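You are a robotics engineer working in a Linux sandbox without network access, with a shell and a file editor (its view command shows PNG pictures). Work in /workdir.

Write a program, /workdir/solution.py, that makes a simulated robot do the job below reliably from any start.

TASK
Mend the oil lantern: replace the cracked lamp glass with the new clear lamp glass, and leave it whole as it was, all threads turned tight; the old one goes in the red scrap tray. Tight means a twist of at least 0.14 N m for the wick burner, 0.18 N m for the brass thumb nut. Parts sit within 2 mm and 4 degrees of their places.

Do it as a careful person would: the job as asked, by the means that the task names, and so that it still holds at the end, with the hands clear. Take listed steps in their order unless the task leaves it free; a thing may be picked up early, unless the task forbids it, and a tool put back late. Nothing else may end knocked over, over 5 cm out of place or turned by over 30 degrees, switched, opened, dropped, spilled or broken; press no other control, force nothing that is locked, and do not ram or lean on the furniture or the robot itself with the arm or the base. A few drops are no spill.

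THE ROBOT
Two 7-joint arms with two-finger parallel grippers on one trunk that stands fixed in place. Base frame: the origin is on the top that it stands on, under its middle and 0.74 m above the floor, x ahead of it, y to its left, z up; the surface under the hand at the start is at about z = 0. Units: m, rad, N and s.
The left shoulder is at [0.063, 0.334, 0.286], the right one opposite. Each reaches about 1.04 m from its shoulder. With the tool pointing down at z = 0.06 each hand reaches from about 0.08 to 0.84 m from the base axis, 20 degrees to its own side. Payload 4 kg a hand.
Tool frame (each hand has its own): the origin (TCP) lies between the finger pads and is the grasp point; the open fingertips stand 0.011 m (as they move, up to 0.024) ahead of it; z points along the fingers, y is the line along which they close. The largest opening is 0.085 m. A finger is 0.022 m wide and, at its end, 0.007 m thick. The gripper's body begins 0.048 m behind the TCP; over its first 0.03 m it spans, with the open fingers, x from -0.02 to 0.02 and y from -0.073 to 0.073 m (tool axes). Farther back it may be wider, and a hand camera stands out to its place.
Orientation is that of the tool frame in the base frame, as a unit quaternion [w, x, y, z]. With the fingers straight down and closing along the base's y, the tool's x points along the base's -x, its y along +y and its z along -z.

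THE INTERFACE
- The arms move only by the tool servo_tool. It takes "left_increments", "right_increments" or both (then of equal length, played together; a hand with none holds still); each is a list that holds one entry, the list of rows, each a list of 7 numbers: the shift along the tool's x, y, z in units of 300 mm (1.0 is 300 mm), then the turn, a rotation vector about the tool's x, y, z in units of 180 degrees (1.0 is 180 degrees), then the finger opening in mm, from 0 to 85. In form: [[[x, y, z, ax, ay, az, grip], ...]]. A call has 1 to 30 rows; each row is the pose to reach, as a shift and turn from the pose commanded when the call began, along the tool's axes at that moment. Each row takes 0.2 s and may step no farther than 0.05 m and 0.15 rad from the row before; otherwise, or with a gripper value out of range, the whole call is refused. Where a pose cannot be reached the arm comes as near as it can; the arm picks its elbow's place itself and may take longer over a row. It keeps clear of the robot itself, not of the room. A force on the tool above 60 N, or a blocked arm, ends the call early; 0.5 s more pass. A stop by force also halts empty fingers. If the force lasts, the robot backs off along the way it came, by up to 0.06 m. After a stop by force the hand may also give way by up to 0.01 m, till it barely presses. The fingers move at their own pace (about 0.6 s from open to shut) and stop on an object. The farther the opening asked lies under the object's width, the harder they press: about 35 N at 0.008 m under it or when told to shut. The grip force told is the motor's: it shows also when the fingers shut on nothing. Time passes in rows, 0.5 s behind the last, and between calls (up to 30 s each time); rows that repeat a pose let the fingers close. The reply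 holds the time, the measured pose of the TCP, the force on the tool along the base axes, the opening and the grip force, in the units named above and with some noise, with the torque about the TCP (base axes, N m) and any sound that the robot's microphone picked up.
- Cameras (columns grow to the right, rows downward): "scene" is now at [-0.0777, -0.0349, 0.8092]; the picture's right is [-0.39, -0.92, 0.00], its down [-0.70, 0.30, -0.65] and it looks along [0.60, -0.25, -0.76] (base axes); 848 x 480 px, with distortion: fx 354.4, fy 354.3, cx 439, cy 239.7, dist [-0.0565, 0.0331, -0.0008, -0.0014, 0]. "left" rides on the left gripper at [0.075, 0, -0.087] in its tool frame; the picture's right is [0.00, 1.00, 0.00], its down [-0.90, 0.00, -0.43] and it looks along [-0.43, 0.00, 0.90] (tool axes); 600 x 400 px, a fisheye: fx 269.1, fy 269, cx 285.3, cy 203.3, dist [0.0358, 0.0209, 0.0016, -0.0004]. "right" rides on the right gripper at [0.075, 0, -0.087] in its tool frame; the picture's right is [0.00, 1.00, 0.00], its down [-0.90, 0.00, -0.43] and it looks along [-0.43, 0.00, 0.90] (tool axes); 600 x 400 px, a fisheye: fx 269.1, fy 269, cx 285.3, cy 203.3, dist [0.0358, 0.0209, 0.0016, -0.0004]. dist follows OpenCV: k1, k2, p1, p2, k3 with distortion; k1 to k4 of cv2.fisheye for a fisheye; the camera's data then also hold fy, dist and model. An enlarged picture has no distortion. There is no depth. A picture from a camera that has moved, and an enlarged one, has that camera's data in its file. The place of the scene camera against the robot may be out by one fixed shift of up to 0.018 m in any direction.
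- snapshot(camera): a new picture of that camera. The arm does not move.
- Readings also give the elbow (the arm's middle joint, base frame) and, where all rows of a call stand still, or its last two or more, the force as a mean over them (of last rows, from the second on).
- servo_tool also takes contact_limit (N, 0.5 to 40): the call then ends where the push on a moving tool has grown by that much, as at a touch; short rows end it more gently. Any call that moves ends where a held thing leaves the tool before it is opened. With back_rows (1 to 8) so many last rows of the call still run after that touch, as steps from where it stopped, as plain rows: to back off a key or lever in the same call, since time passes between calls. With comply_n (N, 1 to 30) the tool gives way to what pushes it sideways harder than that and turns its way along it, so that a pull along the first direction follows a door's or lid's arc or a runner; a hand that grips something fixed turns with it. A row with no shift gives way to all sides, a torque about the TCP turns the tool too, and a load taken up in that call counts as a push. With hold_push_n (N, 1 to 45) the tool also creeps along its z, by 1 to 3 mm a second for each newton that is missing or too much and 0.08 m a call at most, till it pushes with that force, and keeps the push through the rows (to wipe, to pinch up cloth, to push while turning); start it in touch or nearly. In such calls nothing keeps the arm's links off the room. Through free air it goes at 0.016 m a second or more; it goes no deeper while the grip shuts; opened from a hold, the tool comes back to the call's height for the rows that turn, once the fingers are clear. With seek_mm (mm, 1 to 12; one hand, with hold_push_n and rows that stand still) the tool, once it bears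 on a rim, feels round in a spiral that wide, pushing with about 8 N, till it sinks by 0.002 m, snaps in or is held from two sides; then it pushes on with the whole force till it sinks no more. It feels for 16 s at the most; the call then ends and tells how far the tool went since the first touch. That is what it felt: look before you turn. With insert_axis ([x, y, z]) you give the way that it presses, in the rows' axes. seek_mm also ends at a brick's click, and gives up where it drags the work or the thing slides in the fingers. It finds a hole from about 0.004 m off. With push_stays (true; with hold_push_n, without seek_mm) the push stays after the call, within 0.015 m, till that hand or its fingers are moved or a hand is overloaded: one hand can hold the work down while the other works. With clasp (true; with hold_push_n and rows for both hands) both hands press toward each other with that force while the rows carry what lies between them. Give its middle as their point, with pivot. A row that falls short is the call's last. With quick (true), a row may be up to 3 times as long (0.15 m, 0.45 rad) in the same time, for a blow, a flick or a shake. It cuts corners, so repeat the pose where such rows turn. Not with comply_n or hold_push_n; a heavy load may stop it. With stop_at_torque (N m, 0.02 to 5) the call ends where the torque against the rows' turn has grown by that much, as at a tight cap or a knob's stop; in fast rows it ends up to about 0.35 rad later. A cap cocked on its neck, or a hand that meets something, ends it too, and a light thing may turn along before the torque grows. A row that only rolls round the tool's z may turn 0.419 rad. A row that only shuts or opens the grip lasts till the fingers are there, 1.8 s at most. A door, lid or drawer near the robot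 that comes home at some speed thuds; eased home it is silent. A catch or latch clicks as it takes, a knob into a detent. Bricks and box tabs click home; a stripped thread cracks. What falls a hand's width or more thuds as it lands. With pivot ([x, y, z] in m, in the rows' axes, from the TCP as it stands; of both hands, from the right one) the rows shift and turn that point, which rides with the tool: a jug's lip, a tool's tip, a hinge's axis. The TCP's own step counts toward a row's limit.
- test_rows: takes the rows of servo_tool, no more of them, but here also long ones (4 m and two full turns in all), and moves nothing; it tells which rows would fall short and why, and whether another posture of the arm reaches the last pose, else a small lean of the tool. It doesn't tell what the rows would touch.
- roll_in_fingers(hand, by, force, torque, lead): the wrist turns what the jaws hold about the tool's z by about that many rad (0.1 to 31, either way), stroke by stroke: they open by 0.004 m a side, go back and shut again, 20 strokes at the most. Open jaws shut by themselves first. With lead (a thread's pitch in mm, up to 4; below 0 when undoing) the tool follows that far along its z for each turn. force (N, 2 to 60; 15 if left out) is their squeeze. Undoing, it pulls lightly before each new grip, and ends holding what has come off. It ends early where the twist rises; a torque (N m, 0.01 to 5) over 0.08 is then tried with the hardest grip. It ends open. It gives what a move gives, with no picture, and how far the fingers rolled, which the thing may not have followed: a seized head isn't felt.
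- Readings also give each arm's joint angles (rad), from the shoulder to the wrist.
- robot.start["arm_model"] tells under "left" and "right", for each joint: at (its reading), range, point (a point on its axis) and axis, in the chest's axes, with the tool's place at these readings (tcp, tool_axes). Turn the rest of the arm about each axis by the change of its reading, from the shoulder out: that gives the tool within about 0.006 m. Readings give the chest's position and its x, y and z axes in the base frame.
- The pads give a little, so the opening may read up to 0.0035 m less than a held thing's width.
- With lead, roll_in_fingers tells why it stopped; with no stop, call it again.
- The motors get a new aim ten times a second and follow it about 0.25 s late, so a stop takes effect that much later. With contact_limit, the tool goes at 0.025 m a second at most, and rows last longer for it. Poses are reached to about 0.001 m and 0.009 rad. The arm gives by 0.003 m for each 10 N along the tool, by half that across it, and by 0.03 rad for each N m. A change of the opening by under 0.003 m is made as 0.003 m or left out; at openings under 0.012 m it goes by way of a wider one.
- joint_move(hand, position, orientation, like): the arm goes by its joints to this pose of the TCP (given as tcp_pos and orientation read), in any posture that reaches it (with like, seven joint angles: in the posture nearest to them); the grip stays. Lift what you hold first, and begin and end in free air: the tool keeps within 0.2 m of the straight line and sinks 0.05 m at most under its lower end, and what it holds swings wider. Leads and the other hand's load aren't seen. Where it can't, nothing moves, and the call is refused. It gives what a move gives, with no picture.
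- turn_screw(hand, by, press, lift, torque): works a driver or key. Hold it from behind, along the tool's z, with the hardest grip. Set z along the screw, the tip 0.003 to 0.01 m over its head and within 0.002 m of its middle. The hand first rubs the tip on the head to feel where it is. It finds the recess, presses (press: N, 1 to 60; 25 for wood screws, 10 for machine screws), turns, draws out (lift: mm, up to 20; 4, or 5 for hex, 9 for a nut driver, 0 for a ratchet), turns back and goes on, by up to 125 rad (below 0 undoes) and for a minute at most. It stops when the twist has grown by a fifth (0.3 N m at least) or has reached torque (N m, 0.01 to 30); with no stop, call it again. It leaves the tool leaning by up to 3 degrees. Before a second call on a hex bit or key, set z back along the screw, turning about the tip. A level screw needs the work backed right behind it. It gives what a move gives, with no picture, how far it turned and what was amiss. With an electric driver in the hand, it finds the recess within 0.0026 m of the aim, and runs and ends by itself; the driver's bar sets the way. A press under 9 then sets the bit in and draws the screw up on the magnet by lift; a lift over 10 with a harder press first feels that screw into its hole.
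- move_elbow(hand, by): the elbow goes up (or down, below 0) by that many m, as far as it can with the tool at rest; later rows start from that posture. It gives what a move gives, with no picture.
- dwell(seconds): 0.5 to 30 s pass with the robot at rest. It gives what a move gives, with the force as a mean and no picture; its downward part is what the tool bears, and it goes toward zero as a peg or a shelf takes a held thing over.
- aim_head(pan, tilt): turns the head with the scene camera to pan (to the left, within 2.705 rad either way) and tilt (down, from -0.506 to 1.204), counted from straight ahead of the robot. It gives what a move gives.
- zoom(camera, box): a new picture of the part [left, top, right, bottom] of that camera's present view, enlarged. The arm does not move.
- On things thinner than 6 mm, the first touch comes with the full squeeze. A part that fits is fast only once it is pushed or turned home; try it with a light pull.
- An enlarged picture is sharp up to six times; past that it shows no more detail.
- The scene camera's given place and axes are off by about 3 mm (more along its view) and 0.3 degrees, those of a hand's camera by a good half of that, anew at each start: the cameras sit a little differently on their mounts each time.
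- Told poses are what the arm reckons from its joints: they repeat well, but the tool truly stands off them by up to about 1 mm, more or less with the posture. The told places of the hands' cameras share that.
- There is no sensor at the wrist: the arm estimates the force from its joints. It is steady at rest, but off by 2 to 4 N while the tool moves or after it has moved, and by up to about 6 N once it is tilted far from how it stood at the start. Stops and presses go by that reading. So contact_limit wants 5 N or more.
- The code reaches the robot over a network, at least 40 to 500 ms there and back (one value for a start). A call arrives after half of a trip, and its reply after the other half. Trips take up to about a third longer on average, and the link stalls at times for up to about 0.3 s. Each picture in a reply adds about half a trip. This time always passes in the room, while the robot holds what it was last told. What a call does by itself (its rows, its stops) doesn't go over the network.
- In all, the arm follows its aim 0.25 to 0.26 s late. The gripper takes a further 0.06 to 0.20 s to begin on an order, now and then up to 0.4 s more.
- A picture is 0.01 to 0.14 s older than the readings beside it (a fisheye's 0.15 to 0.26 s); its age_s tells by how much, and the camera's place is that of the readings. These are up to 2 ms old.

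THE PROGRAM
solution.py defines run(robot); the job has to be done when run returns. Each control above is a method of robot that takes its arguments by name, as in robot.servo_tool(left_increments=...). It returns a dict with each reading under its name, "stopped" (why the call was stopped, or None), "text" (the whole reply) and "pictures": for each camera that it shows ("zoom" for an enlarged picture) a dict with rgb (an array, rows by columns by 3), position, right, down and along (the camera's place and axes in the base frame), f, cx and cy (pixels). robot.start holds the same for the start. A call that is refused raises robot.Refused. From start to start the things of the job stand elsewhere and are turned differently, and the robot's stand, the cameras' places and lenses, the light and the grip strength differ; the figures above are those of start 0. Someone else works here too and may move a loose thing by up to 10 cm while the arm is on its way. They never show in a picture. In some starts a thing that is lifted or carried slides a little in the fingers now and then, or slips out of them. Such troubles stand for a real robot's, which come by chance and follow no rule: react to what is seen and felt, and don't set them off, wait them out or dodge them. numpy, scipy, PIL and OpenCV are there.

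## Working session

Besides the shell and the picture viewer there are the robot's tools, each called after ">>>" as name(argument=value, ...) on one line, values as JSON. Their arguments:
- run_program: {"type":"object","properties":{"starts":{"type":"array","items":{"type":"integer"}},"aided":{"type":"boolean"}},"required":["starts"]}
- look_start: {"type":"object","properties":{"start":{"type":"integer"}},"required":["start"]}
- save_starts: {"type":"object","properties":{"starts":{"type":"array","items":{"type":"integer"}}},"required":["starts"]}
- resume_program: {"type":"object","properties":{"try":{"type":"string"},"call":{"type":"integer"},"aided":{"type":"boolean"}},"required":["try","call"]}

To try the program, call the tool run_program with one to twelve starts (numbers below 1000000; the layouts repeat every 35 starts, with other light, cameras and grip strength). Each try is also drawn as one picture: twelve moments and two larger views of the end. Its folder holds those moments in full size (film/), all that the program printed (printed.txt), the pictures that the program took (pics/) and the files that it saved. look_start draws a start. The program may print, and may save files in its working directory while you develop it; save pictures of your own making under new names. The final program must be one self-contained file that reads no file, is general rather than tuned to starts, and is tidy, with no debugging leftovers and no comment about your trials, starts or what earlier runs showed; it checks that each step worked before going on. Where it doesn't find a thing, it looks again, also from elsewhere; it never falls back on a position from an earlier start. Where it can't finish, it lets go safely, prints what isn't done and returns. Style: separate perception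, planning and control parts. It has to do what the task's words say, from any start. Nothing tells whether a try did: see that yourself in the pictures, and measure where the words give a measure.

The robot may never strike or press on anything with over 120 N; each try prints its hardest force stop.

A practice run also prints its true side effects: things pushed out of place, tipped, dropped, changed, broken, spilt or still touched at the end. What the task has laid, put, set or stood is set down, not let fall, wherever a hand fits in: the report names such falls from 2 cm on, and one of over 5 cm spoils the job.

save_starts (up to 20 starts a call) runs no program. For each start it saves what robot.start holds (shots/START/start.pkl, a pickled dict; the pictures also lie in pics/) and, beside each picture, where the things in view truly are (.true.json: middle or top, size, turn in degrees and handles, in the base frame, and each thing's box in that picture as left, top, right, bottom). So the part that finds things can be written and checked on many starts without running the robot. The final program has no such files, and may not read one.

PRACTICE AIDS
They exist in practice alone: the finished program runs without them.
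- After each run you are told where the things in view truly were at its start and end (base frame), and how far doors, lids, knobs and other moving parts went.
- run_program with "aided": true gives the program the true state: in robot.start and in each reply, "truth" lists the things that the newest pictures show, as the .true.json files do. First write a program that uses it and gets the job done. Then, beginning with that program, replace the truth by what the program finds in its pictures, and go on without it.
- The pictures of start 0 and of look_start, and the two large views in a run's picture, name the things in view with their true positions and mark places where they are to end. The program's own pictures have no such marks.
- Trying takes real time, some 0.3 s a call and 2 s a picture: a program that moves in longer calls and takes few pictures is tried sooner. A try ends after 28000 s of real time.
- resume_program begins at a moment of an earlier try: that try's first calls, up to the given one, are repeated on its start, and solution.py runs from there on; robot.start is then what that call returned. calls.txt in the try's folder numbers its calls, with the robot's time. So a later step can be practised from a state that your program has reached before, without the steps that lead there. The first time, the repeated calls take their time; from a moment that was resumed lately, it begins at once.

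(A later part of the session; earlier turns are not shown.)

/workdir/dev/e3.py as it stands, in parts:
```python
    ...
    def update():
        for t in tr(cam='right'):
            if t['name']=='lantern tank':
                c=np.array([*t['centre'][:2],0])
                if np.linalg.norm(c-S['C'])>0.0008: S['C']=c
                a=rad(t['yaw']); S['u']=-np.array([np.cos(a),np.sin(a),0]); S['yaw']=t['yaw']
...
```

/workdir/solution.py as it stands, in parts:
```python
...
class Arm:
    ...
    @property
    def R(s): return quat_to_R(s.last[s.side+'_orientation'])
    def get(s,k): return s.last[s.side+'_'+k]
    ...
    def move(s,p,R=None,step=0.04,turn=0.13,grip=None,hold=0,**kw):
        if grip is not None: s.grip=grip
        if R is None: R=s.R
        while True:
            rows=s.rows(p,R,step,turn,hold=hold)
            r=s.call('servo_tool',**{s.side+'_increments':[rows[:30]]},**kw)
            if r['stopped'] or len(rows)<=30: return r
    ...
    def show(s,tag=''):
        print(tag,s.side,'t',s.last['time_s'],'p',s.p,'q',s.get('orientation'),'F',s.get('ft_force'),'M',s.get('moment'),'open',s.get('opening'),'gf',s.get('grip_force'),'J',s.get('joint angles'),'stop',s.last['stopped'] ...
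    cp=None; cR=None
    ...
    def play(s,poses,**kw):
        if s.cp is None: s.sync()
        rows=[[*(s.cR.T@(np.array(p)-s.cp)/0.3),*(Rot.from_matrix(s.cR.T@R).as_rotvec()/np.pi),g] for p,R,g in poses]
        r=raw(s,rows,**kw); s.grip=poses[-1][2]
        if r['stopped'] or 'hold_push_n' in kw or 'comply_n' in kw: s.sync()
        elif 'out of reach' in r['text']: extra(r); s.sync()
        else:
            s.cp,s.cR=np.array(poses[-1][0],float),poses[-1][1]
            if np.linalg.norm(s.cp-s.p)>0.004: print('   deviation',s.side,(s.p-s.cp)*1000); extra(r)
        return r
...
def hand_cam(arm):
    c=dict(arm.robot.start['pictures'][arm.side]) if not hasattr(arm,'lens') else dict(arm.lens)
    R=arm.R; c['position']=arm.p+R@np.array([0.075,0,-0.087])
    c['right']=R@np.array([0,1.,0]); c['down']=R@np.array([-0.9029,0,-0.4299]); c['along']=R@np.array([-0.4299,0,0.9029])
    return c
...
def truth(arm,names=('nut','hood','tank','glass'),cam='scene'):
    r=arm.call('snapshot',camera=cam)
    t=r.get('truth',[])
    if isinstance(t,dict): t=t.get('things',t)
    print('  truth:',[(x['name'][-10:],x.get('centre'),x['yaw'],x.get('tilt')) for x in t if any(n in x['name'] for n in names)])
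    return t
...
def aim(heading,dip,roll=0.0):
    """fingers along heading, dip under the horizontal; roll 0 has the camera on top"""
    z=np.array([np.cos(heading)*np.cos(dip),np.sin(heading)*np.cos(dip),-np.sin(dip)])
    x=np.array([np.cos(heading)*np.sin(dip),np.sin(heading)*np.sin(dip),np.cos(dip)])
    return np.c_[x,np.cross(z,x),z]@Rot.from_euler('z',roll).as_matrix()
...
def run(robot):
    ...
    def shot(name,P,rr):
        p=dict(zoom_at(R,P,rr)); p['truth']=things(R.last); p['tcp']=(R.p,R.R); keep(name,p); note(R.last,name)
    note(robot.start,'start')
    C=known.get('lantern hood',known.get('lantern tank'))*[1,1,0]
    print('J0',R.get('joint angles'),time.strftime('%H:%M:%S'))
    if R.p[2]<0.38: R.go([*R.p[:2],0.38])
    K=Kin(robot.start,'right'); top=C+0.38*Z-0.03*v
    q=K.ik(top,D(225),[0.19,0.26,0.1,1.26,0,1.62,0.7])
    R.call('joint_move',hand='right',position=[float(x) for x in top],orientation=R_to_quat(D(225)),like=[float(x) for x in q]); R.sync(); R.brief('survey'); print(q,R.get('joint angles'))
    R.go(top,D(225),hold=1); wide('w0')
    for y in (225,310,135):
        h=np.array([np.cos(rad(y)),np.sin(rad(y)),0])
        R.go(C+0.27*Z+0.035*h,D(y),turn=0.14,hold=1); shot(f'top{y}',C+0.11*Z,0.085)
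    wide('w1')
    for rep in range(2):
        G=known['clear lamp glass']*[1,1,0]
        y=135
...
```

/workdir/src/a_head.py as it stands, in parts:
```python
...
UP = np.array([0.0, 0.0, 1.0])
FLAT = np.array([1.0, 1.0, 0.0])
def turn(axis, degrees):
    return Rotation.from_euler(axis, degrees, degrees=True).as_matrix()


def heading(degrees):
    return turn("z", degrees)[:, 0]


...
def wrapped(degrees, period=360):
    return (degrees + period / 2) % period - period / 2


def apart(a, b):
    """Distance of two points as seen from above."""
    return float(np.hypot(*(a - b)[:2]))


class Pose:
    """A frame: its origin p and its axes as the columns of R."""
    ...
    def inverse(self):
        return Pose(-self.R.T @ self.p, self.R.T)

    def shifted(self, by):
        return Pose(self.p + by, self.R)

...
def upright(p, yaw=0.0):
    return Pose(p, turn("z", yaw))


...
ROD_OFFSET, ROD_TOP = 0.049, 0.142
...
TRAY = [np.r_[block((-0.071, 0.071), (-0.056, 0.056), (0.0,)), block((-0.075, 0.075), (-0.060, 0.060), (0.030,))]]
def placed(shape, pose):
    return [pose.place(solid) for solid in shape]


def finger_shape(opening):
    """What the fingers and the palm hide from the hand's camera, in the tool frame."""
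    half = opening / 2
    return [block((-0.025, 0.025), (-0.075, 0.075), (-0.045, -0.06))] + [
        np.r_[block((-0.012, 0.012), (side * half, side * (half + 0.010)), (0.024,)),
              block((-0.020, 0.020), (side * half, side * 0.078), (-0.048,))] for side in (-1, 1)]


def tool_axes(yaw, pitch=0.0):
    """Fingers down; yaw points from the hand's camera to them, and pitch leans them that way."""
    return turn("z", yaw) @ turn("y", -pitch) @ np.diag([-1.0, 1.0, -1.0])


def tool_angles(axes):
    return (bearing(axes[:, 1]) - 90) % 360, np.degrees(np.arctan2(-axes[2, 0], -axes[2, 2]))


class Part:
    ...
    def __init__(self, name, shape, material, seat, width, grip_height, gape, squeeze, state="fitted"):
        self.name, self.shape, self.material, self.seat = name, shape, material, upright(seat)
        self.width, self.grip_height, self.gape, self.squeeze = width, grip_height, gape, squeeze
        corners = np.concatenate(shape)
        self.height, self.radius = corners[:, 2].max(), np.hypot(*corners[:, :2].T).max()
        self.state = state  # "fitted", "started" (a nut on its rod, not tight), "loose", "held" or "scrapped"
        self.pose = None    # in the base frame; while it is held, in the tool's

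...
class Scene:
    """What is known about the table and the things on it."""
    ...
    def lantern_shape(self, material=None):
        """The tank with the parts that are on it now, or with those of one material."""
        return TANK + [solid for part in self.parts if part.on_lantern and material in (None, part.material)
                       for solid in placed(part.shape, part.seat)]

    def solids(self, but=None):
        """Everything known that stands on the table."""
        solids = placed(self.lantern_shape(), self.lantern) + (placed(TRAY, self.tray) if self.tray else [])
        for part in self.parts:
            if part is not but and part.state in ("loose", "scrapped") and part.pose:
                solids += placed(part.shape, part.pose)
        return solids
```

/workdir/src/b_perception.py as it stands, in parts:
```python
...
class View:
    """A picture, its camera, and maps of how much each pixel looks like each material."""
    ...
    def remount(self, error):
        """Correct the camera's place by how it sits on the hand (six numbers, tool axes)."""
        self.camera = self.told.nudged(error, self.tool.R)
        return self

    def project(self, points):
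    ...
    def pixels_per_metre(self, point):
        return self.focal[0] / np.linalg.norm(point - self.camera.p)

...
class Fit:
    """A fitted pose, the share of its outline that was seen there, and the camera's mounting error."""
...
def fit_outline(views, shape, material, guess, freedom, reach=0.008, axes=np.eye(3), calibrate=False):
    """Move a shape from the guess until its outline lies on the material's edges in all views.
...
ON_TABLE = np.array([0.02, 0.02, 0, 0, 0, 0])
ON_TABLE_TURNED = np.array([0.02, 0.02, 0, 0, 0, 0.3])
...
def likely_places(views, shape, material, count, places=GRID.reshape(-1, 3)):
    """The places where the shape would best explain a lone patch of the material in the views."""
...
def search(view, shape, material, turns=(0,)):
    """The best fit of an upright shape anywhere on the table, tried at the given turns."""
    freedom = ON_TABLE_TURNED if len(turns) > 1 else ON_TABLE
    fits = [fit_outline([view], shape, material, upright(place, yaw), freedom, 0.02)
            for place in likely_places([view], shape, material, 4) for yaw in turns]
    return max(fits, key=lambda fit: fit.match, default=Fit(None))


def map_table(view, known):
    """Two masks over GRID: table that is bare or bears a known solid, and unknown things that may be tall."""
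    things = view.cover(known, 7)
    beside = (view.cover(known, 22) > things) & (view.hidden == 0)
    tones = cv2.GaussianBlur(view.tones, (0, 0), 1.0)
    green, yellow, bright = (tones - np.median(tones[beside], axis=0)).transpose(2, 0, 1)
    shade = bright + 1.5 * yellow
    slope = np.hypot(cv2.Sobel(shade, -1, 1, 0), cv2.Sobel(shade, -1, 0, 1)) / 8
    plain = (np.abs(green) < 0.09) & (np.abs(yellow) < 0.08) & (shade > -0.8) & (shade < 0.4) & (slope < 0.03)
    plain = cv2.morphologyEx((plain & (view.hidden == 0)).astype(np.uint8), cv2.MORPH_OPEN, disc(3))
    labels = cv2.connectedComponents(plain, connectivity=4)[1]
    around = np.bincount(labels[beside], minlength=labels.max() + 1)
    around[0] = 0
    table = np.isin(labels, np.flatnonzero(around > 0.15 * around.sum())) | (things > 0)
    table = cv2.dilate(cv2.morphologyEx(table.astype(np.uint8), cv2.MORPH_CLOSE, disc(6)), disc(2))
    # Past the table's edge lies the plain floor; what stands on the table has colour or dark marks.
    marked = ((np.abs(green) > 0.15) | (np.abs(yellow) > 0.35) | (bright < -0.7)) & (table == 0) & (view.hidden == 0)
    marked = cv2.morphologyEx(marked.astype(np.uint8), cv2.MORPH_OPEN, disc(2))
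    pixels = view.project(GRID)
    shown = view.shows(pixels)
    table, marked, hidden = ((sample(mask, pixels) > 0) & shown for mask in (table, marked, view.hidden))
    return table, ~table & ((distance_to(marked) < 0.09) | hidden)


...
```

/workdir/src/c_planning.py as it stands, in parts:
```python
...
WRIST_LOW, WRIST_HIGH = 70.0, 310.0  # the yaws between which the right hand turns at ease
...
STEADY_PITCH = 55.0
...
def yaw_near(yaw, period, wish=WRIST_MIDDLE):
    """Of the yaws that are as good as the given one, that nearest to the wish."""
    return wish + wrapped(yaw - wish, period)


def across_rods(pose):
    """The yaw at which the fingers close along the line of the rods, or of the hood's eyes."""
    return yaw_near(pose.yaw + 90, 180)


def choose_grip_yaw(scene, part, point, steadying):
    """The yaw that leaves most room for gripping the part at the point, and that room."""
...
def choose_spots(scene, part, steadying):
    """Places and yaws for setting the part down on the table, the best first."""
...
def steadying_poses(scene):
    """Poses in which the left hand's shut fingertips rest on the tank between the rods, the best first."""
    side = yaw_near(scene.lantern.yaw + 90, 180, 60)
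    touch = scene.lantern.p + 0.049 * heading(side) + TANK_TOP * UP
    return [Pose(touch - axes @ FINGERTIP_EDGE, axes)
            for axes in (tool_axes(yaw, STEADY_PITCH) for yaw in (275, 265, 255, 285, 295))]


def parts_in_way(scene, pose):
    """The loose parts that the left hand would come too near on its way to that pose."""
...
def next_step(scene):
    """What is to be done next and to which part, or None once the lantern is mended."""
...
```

View /workdir/v/m.png

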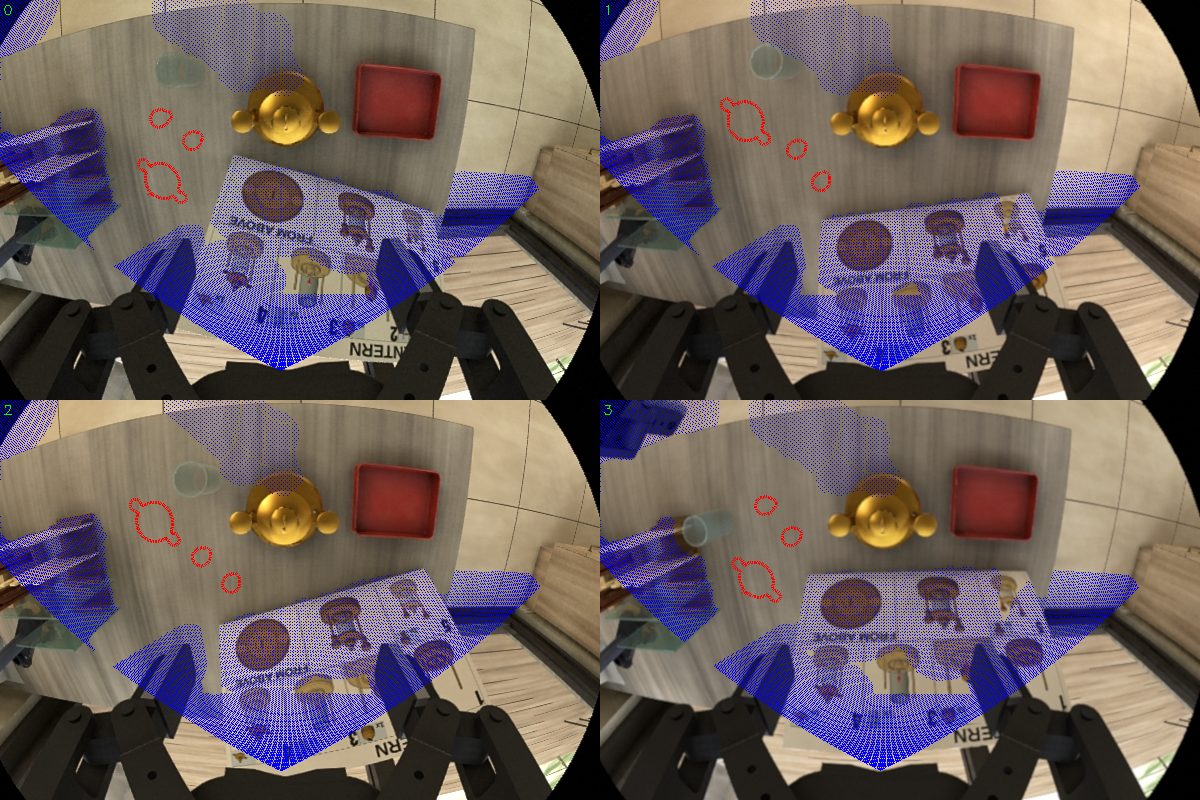

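```bash
cd /workdir; sed -i 's/(np.abs(yellow) > 0.35)/(np.abs(yellow) > 0.25)/' src/b_perception.py
cat > src/d_control.py <<'EOF'


# ======================================================================================
# Control
# ======================================================================================

class Mishap(Exception):
    """A step did not go as planned."""


class Hand:
    """One arm with its gripper. Moves are reckoned from the pose last commanded, the aim."""

    def __init__(self, robot, side, readings):
        self.robot, self.side, self.readings = robot, side, readings
        self.aim, self.gape = self.pose, 85.0

    def read(self, name):
        return self.readings[f"{self.side}_{name}"]

    @property
    def pose(self):
        w, x, y, z = self.read("orientation")
        return Pose(self.read("tcp_pos"), Rotation.from_quat([x, y, z, w]).as_matrix())

    @property
    def yaw(self):
        return tool_angles(self.aim.R)[0]

    def grips(self, width):
        return self.read("grip_force") > 6 and abs(self.read("opening") - width) < 0.004

    def call(self, tool, **arguments):
        reply = getattr(self.robot, tool)(**arguments)
        self.readings.update(reply)
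        return reply

    def rows(self, steps):
        """Pairs of pose and gape, as servo_tool takes them."""
        moves = [(self.aim.inverse() @ pose, gape) for pose, gape in steps]
        rows = [[*(move.p / 0.3), *(Rotation.from_matrix(move.R).as_rotvec() / np.pi), gape] for move, gape in moves]
        return {f"{self.side}_increments": [np.array(rows, float).tolist()]}

    def play(self, steps, **options):
        """Go through the steps; returns why the arm was stopped, or None."""
        for first in range(0, len(steps), 30):
            chunk = steps[first:first + 30]
            reply = self.call("servo_tool", **self.rows(chunk), **options)
            self.aim, self.gape = chunk[-1]
            if reply["stopped"] or "hold_push_n" in options or np.linalg.norm(self.pose.p - self.aim.p) > 0.006:
                self.aim = self.pose
            if reply["stopped"]:
                return reply["stopped"]
        return None

    def line(self, point, yaw=None, pitch=None, gape=None, step=0.04):
        """Steps along a straight line; the yaw runs evenly, never through the wrist's dead end at zero."""
        start = np.array(tool_angles(self.aim.R))
        end = np.array([start[0] if yaw is None else yaw, start[1] if pitch is None else pitch])
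        count = int(max(np.linalg.norm(point - self.aim.p) / step, np.linalg.norm(end - start) / 7.5)) + 1
        return [(Pose(self.aim.p + share * (point - self.aim.p), tool_axes(*(start + share * (end - start)))),
                 self.gape if gape is None else gape) for share in np.arange(1, count + 1) / count]

    def move(self, point, yaw=None, pitch=None, gape=None, step=0.04, within=0.006):
        """Move through free air and come to rest that near to the point."""
        for _ in range(5):
            steps = self.line(point, yaw, pitch, gape, step)
            stopped = self.play(steps + steps[-1:])
            if stopped:
                raise Mishap(f"the {self.side} arm was stopped: {stopped}")
            error = np.linalg.norm(self.pose.p - point)
            if error < within:
                return
            self.aim = self.aim.shifted((self.pose.p - self.aim.p) * (1.0 if error > 0.002 else 0.6))
        if error > 0.003:
            raise Mishap(f"the {self.side} hand can't get there")

    def feel(self, point, limit=7, step=0.005):
        """Move slowly toward the point; returns whether something stopped the hand."""
        return bool(self.play(self.line(point, step=step), contact_limit=limit))

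    def rise_to(self, height):
        if self.aim.p[2] < height - 0.001:
            self.move(self.aim.p * FLAT + height * UP)

    def fingers(self, gape):
        self.play([(self.aim, gape)])

    def roll(self, degrees, gape, rise=0.0, start=None, pace=23.5):
        """Steps that only roll the hand, to a higher yaw for degrees above zero."""
        start = start or self.aim
        count = int(abs(degrees) / pace) + 1
        return [(Pose(start.p + share * rise * UP, start.R @ turn("z", -share * degrees)), gape)
                for share in np.arange(1, count + 1) / count]

    def can_reach(self, steps):
        reply = self.call("test_rows", **self.rows(steps))
        print('TEST', reply['text'][:300].replace('\n', ' | '), [k for k in reply if not k.startswith(('left', 'right'))])
        return True

    def swing(self, point, yaw, pitch, posture):
        """Go by the joints into the arm's working posture."""
        x, y, z, w = Rotation.from_matrix(tool_axes(yaw, pitch)).as_quat()
        reply = self.call("joint_move", hand=self.side, position=point.tolist(), orientation=[w, x, y, z], like=posture)
        self.aim = self.pose
        if reply["stopped"]:
            raise Mishap(f"the {self.side} arm was stopped: {reply['stopped']}")


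class Eye:
    """The camera on a hand."""

    def __init__(self, hand, other):
        self.hand, self.other = hand, other
        self.lens = View(hand.readings["pictures"][hand.side])
        self.on_tool = hand.pose.inverse() @ self.lens.told
        self.mount = np.zeros(6)

    def view(self, picture):
        tool = self.hand.pose
        fingers = placed(finger_shape(self.hand.read("opening")), tool)
        if self.other.pose.p[2] < tool.p[2] - 0.08:
            fingers += placed(finger_shape(self.other.read("opening")), self.other.pose)
        return View(picture, tool, fingers).remount(self.mount)

    def wide(self):
        return self.view(self.hand.call("snapshot", camera=self.hand.side)["pictures"][self.hand.side])

    def close(self, point, radius):
        """An enlarged picture of what lies within the radius around the point."""
        self.lens.camera = self.hand.pose @ self.on_tool
        half = np.clip(radius * self.lens.pixels_per_metre(point), 50, min(self.lens.size) // 2 - 1)
        middle = np.clip(self.lens.project(point), half, np.array(self.lens.size) - half)
        box = [int(edge) for edge in (*(middle - half), *(middle + half))]
        return self.view(self.hand.call("zoom", camera=self.hand.side, box=box)["pictures"]["zoom"])


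LEFT_REST = np.array([0.56, 0.17, 0.32])
LEFT_POSTURE = [-0.2, 0.55, 0.0, 1.55, -1.0, 1.4, -1.05]
RIGHT_POSTURE = [0.15, 0.4, 0.1, 1.1, 0.0, 1.6, 0.7]
OVERVIEW_HEIGHT = 0.38
GOOD_MATCH = 0.65
THREAD_TURNS, THREAD_PITCH = 6, 0.001


class Mender:
    """Carries out the steps, and keeps the scene up to date."""

    def __init__(self, robot):
        readings = dict(robot.start)
        self.robot, self.scene = robot, Scene()
        self.left, self.right = Hand(robot, "left", readings), Hand(robot, "right", readings)
        self.eye = Eye(self.right, self.left)
        self.steadying = None

    # ---- looking

    def get_ready(self):
        """Find the lantern, bring both arms into their working postures and calibrate the camera on it."""
        scene, right = self.scene, self.right
        views = [View(self.robot.start["pictures"]["scene"]), Eye(self.left, right).view(self.robot.start["pictures"]["left"]),
                 self.eye.view(self.robot.start["pictures"]["right"])]
        places = likely_places(views, scene.lantern_shape("brass"), "brass", 3)
        self.left.fingers(0)
        self.left.rise_to(LEFT_REST[2])
        self.left.swing(LEFT_REST, 275, STEADY_PITCH, LEFT_POSTURE)
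        right.rise_to(OVERVIEW_HEIGHT)
        for place in places + [np.array([0.5, y, 0]) for y in (-0.25, -0.45, -0.05)]:
            right.swing(place + 0.03 * heading(225) + OVERVIEW_HEIGHT * UP, 225, 0, RIGHT_POSTURE)
            right.move(right.aim.p, 225, 0, 85)
            fit = search(self.eye.wide(), scene.lantern_shape("brass"), "brass", range(0, 180, 30))
            if fit.match > GOOD_MATCH:
                scene.lantern = upright(fit.pose.p, yaw_near(fit.pose.yaw, 180, 135))
                return self.calibrate()
        raise Mishap("the lantern was not found")

    def calibrate(self):
        scene = self.scene
        views = [self.lantern_view(yaw) for yaw in (305, 215, 125)]
        fit = fit_outline(views, scene.lantern_shape("brass"), "brass", scene.lantern, ON_TABLE_TURNED, 0.015, calibrate=True)
        if fit.match < 0.8:
            raise Mishap("the lantern was not seen clearly")
        scene.lantern, self.eye.mount = fit.pose, fit.mount

    def lantern_view(self, yaw):
        centre = self.scene.lantern.p
        self.travel(centre + 0.035 * heading(yaw) + 0.27 * UP, yaw)
        return self.eye.close(centre + 0.11 * UP, 0.085)

    def measure_lantern(self):
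        scene = self.scene
        view = self.lantern_view(across_rods(scene.lantern))
        fit = fit_outline([view], scene.lantern_shape("brass"), "brass", scene.lantern, ON_TABLE_TURNED)
        if fit.match < GOOD_MATCH:
            raise Mishap("the lantern is not as it was")
        scene.lantern = fit.pose

    def survey(self):
        """Look over the table from above, and find everything that is loose on it."""
        scene = self.scene
        yaw = across_rods(scene.lantern)
        self.travel(scene.lantern.p + 0.03 * heading(yaw) + OVERVIEW_HEIGHT * UP, yaw)
        view = self.eye.wide()
        lantern = self.find(view, "lantern", scene.lantern_shape("brass"), "brass", scene.lantern, range(0, 180, 30))
        scene.lantern = upright(lantern.p, yaw_near(lantern.yaw, 180, scene.lantern.yaw))
        scene.tray = self.find(view, "tray", TRAY, "red", scene.tray, range(0, 180, 45))
        for part in scene.parts:
            if part.state == "loose":
                turns = range(0, 180, 30) if part is scene.hood else (0,)
                part.pose = self.find(view, part.name, part.shape, part.material, part.pose, turns)
        if not self.steadying:
            scene.table, scene.tall = map_table(view, scene.solids())

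    def find(self, view, name, shape, material, last, turns):
        fit = Fit(None)
        if last:
            fit = fit_outline([view], shape, material, last, ON_TABLE_TURNED if len(turns) > 1 else ON_TABLE)
        if fit.match < GOOD_MATCH:
            fit = search(view, shape, material, turns)
        if fit.match < GOOD_MATCH:
            raise Mishap(f"the {name} was not found")
        return fit.pose

    def inspect(self, part):
        """Measure how the part sits in the fingers."""
        tool = self.right.pose
        guess = tool @ part.pose
        view = self.eye.close(guess.place(part.height / 2 * UP), 0.6 * part.height + 0.6 * part.radius + 0.01)
        freedom = [0.002, 0.0004, 0.001, 0.0, 0.03, 0.03 * (part is self.scene.hood)]
        fit = fit_outline([view], part.shape, part.material, guess, freedom, 0.005, tool.R)
        self.last_fit = fit
        if fit.match > 0.5 and part is self.scene.hood:
            pass

    # ---- moving

    @property
    def held(self):
        return next((part for part in self.scene.parts if part.state == "held"), None)

    def travel(self, point, yaw, gape=None):
        """Take the right hand over everything to the point."""
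        right, part = self.right, self.held
        below = part.grip_height if part else 0.024
        height = max(solid[:, 2].max() for solid in self.scene.solids()) + below + 0.015
        right.rise_to(height)
        right.move(point * FLAT + max(point[2], height) * UP, yaw, 0, gape)
        if point[2] < height:
            right.move(point, yaw, 0)
        self.check_grip()

    def check_grip(self):
        if self.held and not self.right.grips(self.held.width):
            raise Mishap(f"the {self.held.name} is not in the fingers")

    def steady(self):
        """Have the left hand press the tank to the table."""
        scene, left = self.scene, self.left
        if self.steadying:
            return
        self.survey()
        poses = steadying_poses(scene)
        poses = [pose for pose in poses if not parts_in_way(scene, pose)] + poses
        pose = next((pose for pose in poses if left.can_reach([(pose, 0)])), None)
        if not pose:
            raise Mishap("the left hand can't reach the tank")
        if parts_in_way(scene, pose):
            part = parts_in_way(scene, pose)[0]
            self.pick_up(part)
            self.set_aside(part, pose)
            return self.steady()
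        yaw, back = tool_angles(pose.R)[0], -pose.R[:, 2] * FLAT
        self.steadying = pose
        left.move(pose.p + 0.04 * back + 0.13 * UP, yaw, STEADY_PITCH)
        left.move(pose.p + 0.04 * back + 0.012 * UP, within=0.002)
        left.move(pose.p + 0.008 * UP, step=0.02, within=0.0015)
        if not left.feel(pose.p - 0.008 * UP, step=0.004) or abs(left.pose.p[2] - pose.p[2]) > 0.004:
            raise Mishap("the left hand missed the tank")
        left.play([(left.aim, 0)] * 5, hold_push_n=20, push_stays=True, insert_axis=(pose.R.T @ -UP).tolist())

    def let_go_of_tank(self):
        left, pose = self.left, self.steadying
        if pose:
            back = -pose.R[:, 2] * FLAT
            left.play(left.line(left.aim.p + 0.028 * UP, step=0.01))
            left.aim = left.pose
            left.move(pose.p + 0.04 * back + 0.03 * UP)
            left.move(pose.p + 0.04 * back + 0.13 * UP)
            left.move(LEFT_REST, 275, STEADY_PITCH)
            self.steadying = None

    def reach_over(self, part, pose, yaw):
        """Bring the open fingers down around a part."""
        right, point = self.right, pose.p + part.grip_height * UP
        above = pose.p + (min(part.height, part.grip_height + 0.008) + 0.026) * UP
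        self.travel(above, yaw, part.gape)
        right.move(above, yaw, 0, within=0.0008)
        if right.feel(point, 8):
            raise Mishap(f"the fingers met something at the {part.name}")

    def grasp(self, part, pose):
        right = self.right
        right.fingers(part.squeeze)
        if not right.grips(part.width):
            raise Mishap(f"the {part.name} was missed")
        part.state, part.pose = "held", right.pose.inverse() @ pose
        part.pose.p[1] = 0.0

    def pick_up(self, part):
        """Take a part that stands on the table."""
        scene, right = self.scene, self.right
        for _ in range(3):
            yaw = choose_grip_yaw(scene, part, part.pose.p + part.grip_height * UP, self.steadying)[0]
            self.travel(part.pose.p + (part.height + 0.06) * UP, yaw, part.gape)
            view = self.eye.close(part.pose.place(part.height / 2 * UP), part.radius + part.height / 4 + 0.02)
            fit = fit_outline([view], part.shape, part.material, part.pose, ON_TABLE_TURNED if part is scene.hood else ON_TABLE, 0.012)
            if fit.match < GOOD_MATCH:
                raise Mishap(f"the {part.name} is not where it was")
            shift, part.pose = apart(fit.pose.p, part.pose.p), fit.pose
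            if shift < 0.012:
                break
        yaw = yaw_near(part.pose.yaw + 90, 180, yaw) if part is scene.hood else yaw
        right.move(part.pose.p + (min(part.height, part.grip_height + 0.008) + 0.026) * UP, yaw, 0, within=0.0008)
        if right.feel(part.pose.p + part.grip_height * UP, 8):
            raise Mishap(f"the fingers met something at the {part.name}")
        self.grasp(part, part.pose)
        self.inspect(part)
        right.move(right.aim.p + 0.03 * UP, step=0.015)
        self.check_grip()
        self.inspect(part)

    def tool_for(self, part, foot, yaw):
        """Where the TCP has to be for the held part's foot to be at that point."""
        return foot - tool_axes(yaw) @ part.pose.p

    def set_down(self, part, foot, yaw):
        right = self.right
        self.travel(self.tool_for(part, foot + 0.035 * UP, yaw), yaw)
        self.inspect(part)
        right.move(self.tool_for(part, foot + 0.012 * UP, yaw), step=0.015)
        touched = right.feel(self.tool_for(part, foot - 0.008 * UP, yaw))
        self.check_grip()
        pose = right.pose @ part.pose
        if not touched or pose.p[2] > foot[2] + 0.007:
            raise Mishap(f"the {part.name} did not come to stand")
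        self.release(part, "loose", upright(pose.p * FLAT + foot[2] * UP, pose.yaw))

    def release(self, part, state, pose):
        self.right.fingers(part.gape)
        part.state, part.pose = state, pose
        self.right.move(self.right.aim.p + 0.04 * UP, step=0.02)

    def set_aside(self, part, steadying):
        for foot, yaw in choose_spots(self.scene, part, steadying):
            if self.right.can_reach([(Pose(self.tool_for(part, foot, yaw), tool_axes(yaw)), part.squeeze)]):
                return self.set_down(part, foot, yaw)
        raise Mishap(f"there is no room for the {part.name}")

    # ---- the steps

    def stroke(self, nut, degrees, **options):
        """Take a new grip on the nut at one end of the wrist's range and turn it, following the thread."""
        right = self.right
        start = WRIST_LOW if degrees > 0 else WRIST_HIGH
        steps = [(right.aim, 36)] + right.roll(start - right.yaw, 36) if abs(start - right.yaw) > 2 else [(right.aim, right.gape)]
        steps += [(steps[-1][0], nut.squeeze)]
        steps += right.roll(degrees, nut.squeeze, THREAD_PITCH * degrees / 360, steps[-1][0])
        stopped = right.play(steps, **options)
        if not right.grips(nut.width):
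            raise Mishap("the thumb nut is not in the fingers")
        return stopped

    def unscrew(self, nut):
        right, sweep = self.right, WRIST_HIGH - WRIST_LOW
        self.steady()
        self.measure_lantern()
        seat = self.scene.lantern @ nut.seat
        self.reach_over(nut, seat, WRIST_LOW)
        nut.state = "started"
        to_go = (THREAD_TURNS + 0.4) * 360
        for _ in range(16):
            degrees = np.clip(to_go, 120, sweep) if to_go > 0 else sweep
            if self.stroke(nut, degrees):
                raise Mishap("the thumb nut does not turn")
            to_go -= degrees
            if to_go <= 0:
                before = right.aim
                if not right.feel(before.p + 0.013 * UP, 8):
                    break
                right.move(before.p)
        else:
            raise Mishap("the thumb nut does not come off")
        nut.state, nut.pose = "held", right.aim.inverse() @ upright(right.aim.p - nut.grip_height * UP)
        self.set_aside(nut, self.steadying)

    def lift_out(self, part, yaw):
        """Take the hood or a glass straight up off the lantern."""
        self.measure_lantern()
        seat = self.scene.lantern @ part.seat
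        self.reach_over(part, seat, yaw)
        self.grasp(part, seat)
        if self.right.feel(self.right.aim.p + 0.02 * UP, 10):
            raise Mishap(f"the {part.name} does not come free")
        self.check_grip()

    def take_off(self, hood):
        self.lift_out(hood, across_rods(self.scene.lantern))
        self.set_aside(hood, self.steadying)

    def scrap(self, glass):
        scene = self.scene
        if glass.on_lantern:
            self.survey()
            self.lift_out(glass, yaw_near(scene.lantern.yaw, 180))
        else:
            self.pick_up(glass)
        foot = scene.tray.p + 0.004 * UP
        self.set_down(glass, foot, choose_grip_yaw(scene, glass, foot + glass.grip_height * UP, self.steadying)[0])
        glass.state = "scrapped"

    def check_burner(self, _):
        self.scene.burner_tight = True

    def put_on(self, part):
        scene, right = self.scene, self.right
        is_nut = part in scene.nuts
        if is_nut:
            self.steady()
        else:
            self.let_go_of_tank()
            self.survey()
        self.measure_lantern()
        self.pick_up(part)
        seat = scene.lantern @ part.seat
        if part is scene.hood:
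            yaw = yaw_near(right.yaw + seat.yaw - (right.aim @ part.pose).yaw, 180, across_rods(seat))
        else:
            yaw = across_rods(seat) if is_nut else yaw_near(seat.yaw, 180)
        entry = ROD_TOP if part is not scene.new_glass else 0.072
        above = self.tool_for(part, seat.p * FLAT + (entry + 0.006) * UP, yaw)
        self.travel(above, yaw)
        right.move(above, yaw, 0, within=0.0007)
        self.inspect(part)
        rest = seat.p + THREAD_TURNS * THREAD_PITCH * is_nut * UP
        right.feel(self.tool_for(part, rest - 0.006 * UP, yaw))
        self.check_grip()
        if (right.pose @ part.pose).p[2] > rest[2] + 0.003:
            right.play([(right.aim, part.squeeze)] * 3, hold_push_n=10, seek_mm=4)
            self.check_grip()
        if abs((right.pose @ part.pose).p[2] - rest[2]) > 0.003:
            raise Mishap(f"the {part.name} did not go on")
        if is_nut:
            part.state = "started"
            self.tighten(part)
        else:
            self.release(part, "fitted", None)

    def tighten(self, nut):
        pass

    def mend(self):
        self.get_ready()
        while step := next_step(self.scene):
            name, part = step
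            print(name, part.name if part else "")
            getattr(self, name.replace(" ", "_"))(part)
        self.let_go_of_tank()
        self.measure_lantern()


def run(robot):
    Mender(robot).mend()
EOF
cat > dev/log.py <<'EOF'


# ---------------- DEV ONLY ----------------
import pickle, time, traceback, os
np.set_printoptions(precision=1, suppress=True, linewidth=220)
LOG = open('log.txt', 'a')
_print = print
def print(*a): _print(*a, file=LOG); LOG.flush()
M = None
def T(): return M.right.readings['time_s']
def things():
    t = M.right.readings.get('truth', [])
    return t.get('things', t) if isinstance(t, dict) else t
def truth_of(name, near):
    c = [t for t in things() if name in t['name'] and 'centre' in t]
    return min(c, key=lambda t: np.linalg.norm(np.array(t['centre']) - near)) if c else None
NAMES = {'thumb nut': 'nut', 'hood': 'hood', 'cracked glass': 'cracked', 'clear glass': 'clear lamp'}
_call = Hand.call
NCALL = [0]
def call(self, tool, **kw):
    r = _call(self, tool, **kw); NCALL[0] += 1
    std = ('time_s', 'left_', 'right_', 'chest', 'head pan', 'left joints allow', 'right joints allow')
    ex = [l for l in r['text'].split('\n') if l and not l.startswith(std)]
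    if tool not in ('zoom', 'snapshot', 'test_rows') and (r['stopped'] or ex):
        print(f'    #{NCALL[0]} t{T()} {self.side} z{self.pose.p[2]*1000:.1f}', (r['stopped'] or '')[:110].replace('the force on the tool changed by as much as', 'contact'), '|', str(ex)[:200] if not r['stopped'] or len(ex) > 1 else '')
    return r
Hand.call = call
_view = Eye.view
def view(self, picture):
    v = _view(self, picture)
    if self.hand.side == 'right':
        pickle.dump(dict(picture, rgb=cv2.imencode('.png', picture['rgb'])[1], tcp=(v.tool.p, v.tool.R), fingers=v.fingers, mount=self.mount, truth=things()), open(f'v{NCALL[0]:03d}.pkl', 'wb'))
    return v
Eye.view = view
_fit = fit_outline
def wrap(name, after):
    f = getattr(Mender, name)
    def g(self, *a, **k):
        r = f(self, *a, **k); after(self, *a); return r
    setattr(Mender, name, g)
def lantern_note(self, *a):
    t = truth_of('tank', self.scene.lantern.p)
    print(f'  #{NCALL[0]} t{T()} lantern', self.scene.lantern.p[:2] * 1000, round(self.scene.lantern.yaw, 1), 'true', t and (t['centre'][:2], t['yaw'], t['tilt']), 'el', self.right.read('elbow')[2])
wrap('measure_lantern', lantern_note); wrap('calibrate', lantern_note)
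def survey_note(self):
    out = []
    for p in self.scene.parts:
        if p.state == 'loose' and p.pose:
            c = p.pose.place(p.height / 2 * UP); t = truth_of(NAMES[p.name], c)
            out.append(f"{p.name} {c * 1000} err {t and round(float(np.linalg.norm(np.array(t['centre']) - c)) * 1000, 1)}")
    print(f'  #{NCALL[0]} t{T()} survey', '; '.join(out))
wrap('survey', survey_note)
def inspect_note(self, part):
    tool = self.right.pose; f = self.last_fit; mid = part.height / 2 * UP
    L = lambda p: tool.inverse().place(p) * 1000
    t = truth_of(NAMES[part.name], tool.p)
    print(f'  #{NCALL[0]} t{T()} inhand {part.name} prior', part.pose.place(mid) * 1000, 'fit', L(f.pose.place(mid)), f'tilt {f.pose.tilt:.1f} dyaw {wrapped(f.pose.yaw - (tool @ part.pose).yaw):.1f} m {f.match:.2f}', 'true', t and (L(np.array(t['centre'])), t['tilt']))
wrap('inspect', inspect_note)
def run(robot):
    global M
    t0 = time.time()
    try:
        M = Mender(robot); M.mend()
    except Exception as e:
        print(traceback.format_exc()[-700:]); _print('FAILED', NCALL[0], repr(e)[:200])
        M.eye.wide()
    _print('wall', round(time.time() - t0))
EOF
cat > dev/x1.py <<'EOF'
def mz(h): return h.read('moment')[2]
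def tighten(self, nut):
    right = self.right
    right.play(right.roll(WRIST_LOW - right.yaw, nut.squeeze, -0.0004))
    self.measure_lantern if False else None
    axis = (self.scene.lantern @ nut.seat).p
    right.fingers(36); right.move(axis * FLAT + 0.1685 * UP, within=0.0008)
    for k in range(11):
        z = right.aim.p[2]
        if z < 0.163: right.move(axis * FLAT + 0.163 * UP, gape=36)
        self.stroke(nut, -240); a = mz(right); s = 'crack' in right.readings['text']
        if k >= 6:
            right.fingers(36); b = mz(right); self.eye.close(right.aim.p, 0.04); t = truth_of('nut', right.aim.p)
            print(f'  #{NCALL[0]} stroke {k} Mz {a} open {b} d {a-b:.2f}', t and (t['centre'], t['yaw'], t['tilt']), 'el', right.read('elbow')[2])
    right.fingers(36); right.play(right.roll(190 - right.yaw, 36)); right.fingers(15); out = [mz(right)]
    print('  grip', right.read('grip_force'))
    for k in range(6): right.play(right.roll(-3, 15)); out.append(mz(right))
    right.fingers(36); print('  fine', out, 'open', mz(right))
    self.release(nut, 'fitted', None)
Mender.tighten = tighten
def check_burner(self, _):
    scene, right = self.scene, self.right
    self.steady(); self.measure_lantern(); c = scene.lantern.p; yaw = yaw_near(scene.lantern.yaw - 45, 180, 90) + 6
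    def tr(): self.eye.close(c + 0.05 * UP, 0.05); t = truth_of('burner', c); return t and (t['centre'], t['yaw'])
    self.travel(c + 0.17 * UP, yaw, 42); right.move(c + 0.17 * UP, within=0.0008); print('  burner', tr())
    hit = right.feel(c + 0.068 * UP); print('  down', hit, right.pose.p * 1000)
    if not hit and right.pose.p[2] < 0.07:
        right.fingers(18); out = [mz(right)]; print('  grip', right.read('opening'), right.read('grip_force'))
        for k in range(6): right.play(right.roll(-2, 18)); out.append(mz(right))
        right.fingers(42); print('  twist', out, 'open', mz(right), tr())
    right.aim = right.pose; right.move(right.aim.p * FLAT + 0.17 * UP, step=0.02)
    scene.burner_tight = True
Mender.check_burner = check_burner
EOF
cat > mk.sh <<'EOF'
cat src/a_head.py src/b_perception.py src/c_planning.py src/d_control.py "$@" > solution.py; python3 -m py_compile solution.py
EOF
sh mk.sh dev/log.py dev/x1.py
```

```text
(no output)
```

>>> run_program(starts=[6,7,11,17], aided=true)

```text
start 6: the program ran to its end; ended at 486 s after 219 calls; force stops 0; side effects: ln tank is still touched; ln nut0 is still touched; picture: runs/014_start6/film.png
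truly, at the start (base frame, m): clear lamp glass middle [0.477, -0.174, 0.045], turned -89.0 degrees; lantern hood middle [0.559, -0.262, 0.149], turned 135.0 degrees; brass thumb nut middle [0.593, -0.296, 0.147], turned 135.0 degrees; brass thumb nut middle [0.524, -0.227, 0.147], turned 135.0 degrees; cracked lamp glass middle [0.559, -0.262, 0.081], turned 135.0 degrees; red scrap tray top [0.707, -0.382, 0.004], turned 135.0 degrees; lantern leaflet middle [0.435, -0.441, 0.133], turned 127.0 degrees; notched end panel middle [0.258, 0.039, 0.092], turned 135.0 degrees; lantern tank middle [0.559, -0.262, 0.071], turned 135.0 degrees; notched end panel middle [0.216, -0.003, 0.092], turned 135.0 degrees; clear wide panel middle [0.173, -0.046, 0.092], turned 135.0 degrees; clear wide panel middle [0.131, -0.088, 0.092], turned 135.0 degrees
truly, at the end (base frame, m): clear lamp glass middle [0.561, -0.27, 0.083], turned 140.0 degrees; lantern hood middle [0.564, -0.27, 0.151], turned 139.0 degrees; wick burner middle [0.561, -0.271, 0.053], turned 140.0 degrees; brass thumb nut middle [0.602, -0.302, 0.154], turned -169.0 degrees; brass thumb nut middle [0.425, -0.075, 0.018], turned -42.0 degrees; cracked lamp glass middle [0.707, -0.38, 0.049], turned 180.0 degrees; red scrap tray top [0.707, -0.382, 0.004], turned 135.0 degrees; lantern tank middle [0.562, -0.271, 0.073], turned 140.0 degrees; red scrap tray middle [0.707, -0.382, 0.015], turned 135.0 degrees; lantern leaflet middle [0.435, -0.441, 0.133], turned 127.0 degrees; notched end panel middle [0.258, 0.039, 0.092], turned 135.0 degrees; notched end panel middle [0.216, -0.003, 0.092], turned 135.0 degrees
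FAILED 218 Mishap('the thumb nut did not go on')
wall 1402

start 7: the program ran to its end; ended at 577 s after 272 calls; force stops 0; side effects: ln tank is still touched; picture: runs/014_start7/film.png
truly, at the start (base frame, m): clear lamp glass middle [0.466, -0.165, 0.045], turned 121.0 degrees; lantern hood middle [0.559, -0.262, 0.149], turned 135.0 degrees; brass thumb nut middle [0.593, -0.296, 0.147], turned 135.0 degrees; brass thumb nut middle [0.524, -0.227, 0.147], turned 135.0 degrees; cracked lamp glass middle [0.559, -0.262, 0.081], turned 135.0 degrees; red scrap tray top [0.707, -0.382, 0.004], turned 135.0 degrees; lantern leaflet middle [0.394, -0.515, 0.133], turned 126.0 degrees; notched end panel middle [0.258, 0.039, 0.092], turned 135.0 degrees; notched end panel middle [0.216, -0.004, 0.092], turned 135.0 degrees; clear wide panel middle [0.173, -0.046, 0.092], turned 135.0 degrees
truly, at the end (base frame, m): clear lamp glass middle [0.558, -0.264, 0.081], turned 76.0 degrees; lantern hood middle [0.561, -0.265, 0.151], turned 134.0 degrees; wick burner middle [0.559, -0.264, 0.052], turned 134.0 degrees; brass thumb nut middle [0.593, -0.299, 0.145], turned -26.0 degrees; brass thumb nut middle [0.414, -0.345, 0.011], turned 60.0 degrees; cracked lamp glass middle [0.706, -0.381, 0.049], turned 180.0 degrees; red scrap tray top [0.707, -0.382, 0.004], turned 135.0 degrees; lantern tank middle [0.559, -0.264, 0.071], turned 134.0 degrees; red scrap tray middle [0.707, -0.382, 0.015], turned 135.0 degrees; lantern leaflet middle [0.394, -0.516, 0.133], turned 126.0 degrees; notched end panel middle [0.258, 0.039, 0.092], turned 135.0 degrees; notched end panel middle [0.216, -0.004, 0.092], turned 135.0 degrees; clear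 wide panel middle [0.173, -0.046, 0.092], turned 135.0 degrees; clear wide panel middle [0.131, -0.088, 0.092], turned 135.0 degrees
FAILED 271 Mishap('the thumb nut is not in the fingers')
wall 1896

start 11: the program ran to its end; ended at 757 s after 324 calls; force stops 0; side effects: none; picture: runs/014_start11/film.png
truly, at the start (base frame, m): clear lamp glass middle [0.516, -0.167, 0.045], turned -26.0 degrees; lantern hood middle [0.594, -0.297, 0.149], turned 135.0 degrees; brass thumb nut middle [0.629, -0.332, 0.147], turned 135.0 degrees; brass thumb nut middle [0.559, -0.262, 0.147], turned 135.0 degrees; cracked lamp glass middle [0.594, -0.297, 0.081], turned 135.0 degrees; red scrap tray top [0.742, -0.417, 0.004], turned 135.0 degrees; lantern leaflet middle [0.461, -0.442, 0.133], turned 133.0 degrees; notched end panel middle [0.293, 0.004, 0.092], turned 135.0 degrees; notched end panel middle [0.251, -0.039, 0.092], turned 135.0 degrees; clear wide panel middle [0.209, -0.081, 0.092], turned 135.0 degrees; clear wide panel middle [0.166, -0.124, 0.092], turned 135.0 degrees; grooved post middle [0.162, 0.067, 0.104], turned 135.0 degrees; grooved post middle [0.117, 0.022, 0.104], turned 135.0 degrees; lantern tank middle [0.594, -0.297, 0.071], turned 135.0 degrees
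truly, at the end (base frame, m): clear lamp glass middle [0.593, -0.305, 0.081], turned -68.0 degrees; lantern hood middle [0.595, -0.307, 0.15], turned 134.0 degrees; wick burner middle [0.593, -0.306, 0.052], turned 135.0 degrees; brass thumb nut middle [0.628, -0.341, 0.146], turned 163.0 degrees; brass thumb nut middle [0.559, -0.271, 0.152], turned 171.0 degrees; cracked lamp glass middle [0.741, -0.416, 0.049], turned 180.0 degrees; red scrap tray top [0.742, -0.417, 0.004], turned 135.0 degrees; lantern leaflet middle [0.461, -0.442, 0.133], turned 133.0 degrees; lantern tank middle [0.593, -0.306, 0.071], turned 135.0 degrees; red scrap tray middle [0.742, -0.417, 0.015], turned 135.0 degrees; notched end panel middle [0.293, 0.004, 0.092], turned 135.0 degrees; notched end panel middle [0.251, -0.039, 0.092], turned 135.0 degrees
wall 2311

start 17: the program ran to its end; ended at 44 s after 19 calls; force stops 0; side effects: none; picture: runs/014_start17/film.png
truly, at the start (base frame, m): clear lamp glass middle [0.617, -0.159, 0.045], turned -179.0 degrees; lantern hood middle [0.559, -0.262, 0.149], turned 135.0 degrees; brass thumb nut middle [0.593, -0.296, 0.147], turned 135.0 degrees; brass thumb nut middle [0.524, -0.227, 0.147], turned 135.0 degrees; cracked lamp glass middle [0.559, -0.262, 0.081], turned 135.0 degrees; red scrap tray top [0.707, -0.382, 0.004], turned 135.0 degrees; lantern leaflet middle [0.47, -0.501, 0.133], turned 140.0 degrees; notched end panel middle [0.258, 0.039, 0.092], turned 135.0 degrees; notched end panel middle [0.216, -0.004, 0.092], turned 135.0 degrees; lantern tank middle [0.559, -0.262, 0.071], turned 135.0 degrees; clear wide panel middle [0.173, -0.046, 0.092], turned 135.0 degrees
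truly, at the end (base frame, m): clear lamp glass middle [0.55, -0.132, 0.046], turned -179.0 degrees; lantern hood middle [0.559, -0.262, 0.149], turned 135.0 degrees; brass thumb nut middle [0.593, -0.296, 0.147], turned 135.0 degrees; brass thumb nut middle [0.524, -0.227, 0.147], turned 135.0 degrees; cracked lamp glass middle [0.559, -0.262, 0.081], turned 135.0 degrees; red scrap tray top [0.707, -0.382, 0.004], turned 135.0 degrees; lantern tank middle [0.559, -0.262, 0.071], turned 135.0 degrees; red scrap tray middle [0.707, -0.382, 0.015], turned 135.0 degrees; lantern leaflet middle [0.47, -0.501, 0.133], turned 140.0 degrees; notched end panel middle [0.258, 0.039, 0.092], turned 135.0 degrees; notched end panel middle [0.216, -0.004, 0.092], turned 135.0 degrees
FAILED 18 Mishap('the clear glass is not where it was')
wall 78
```

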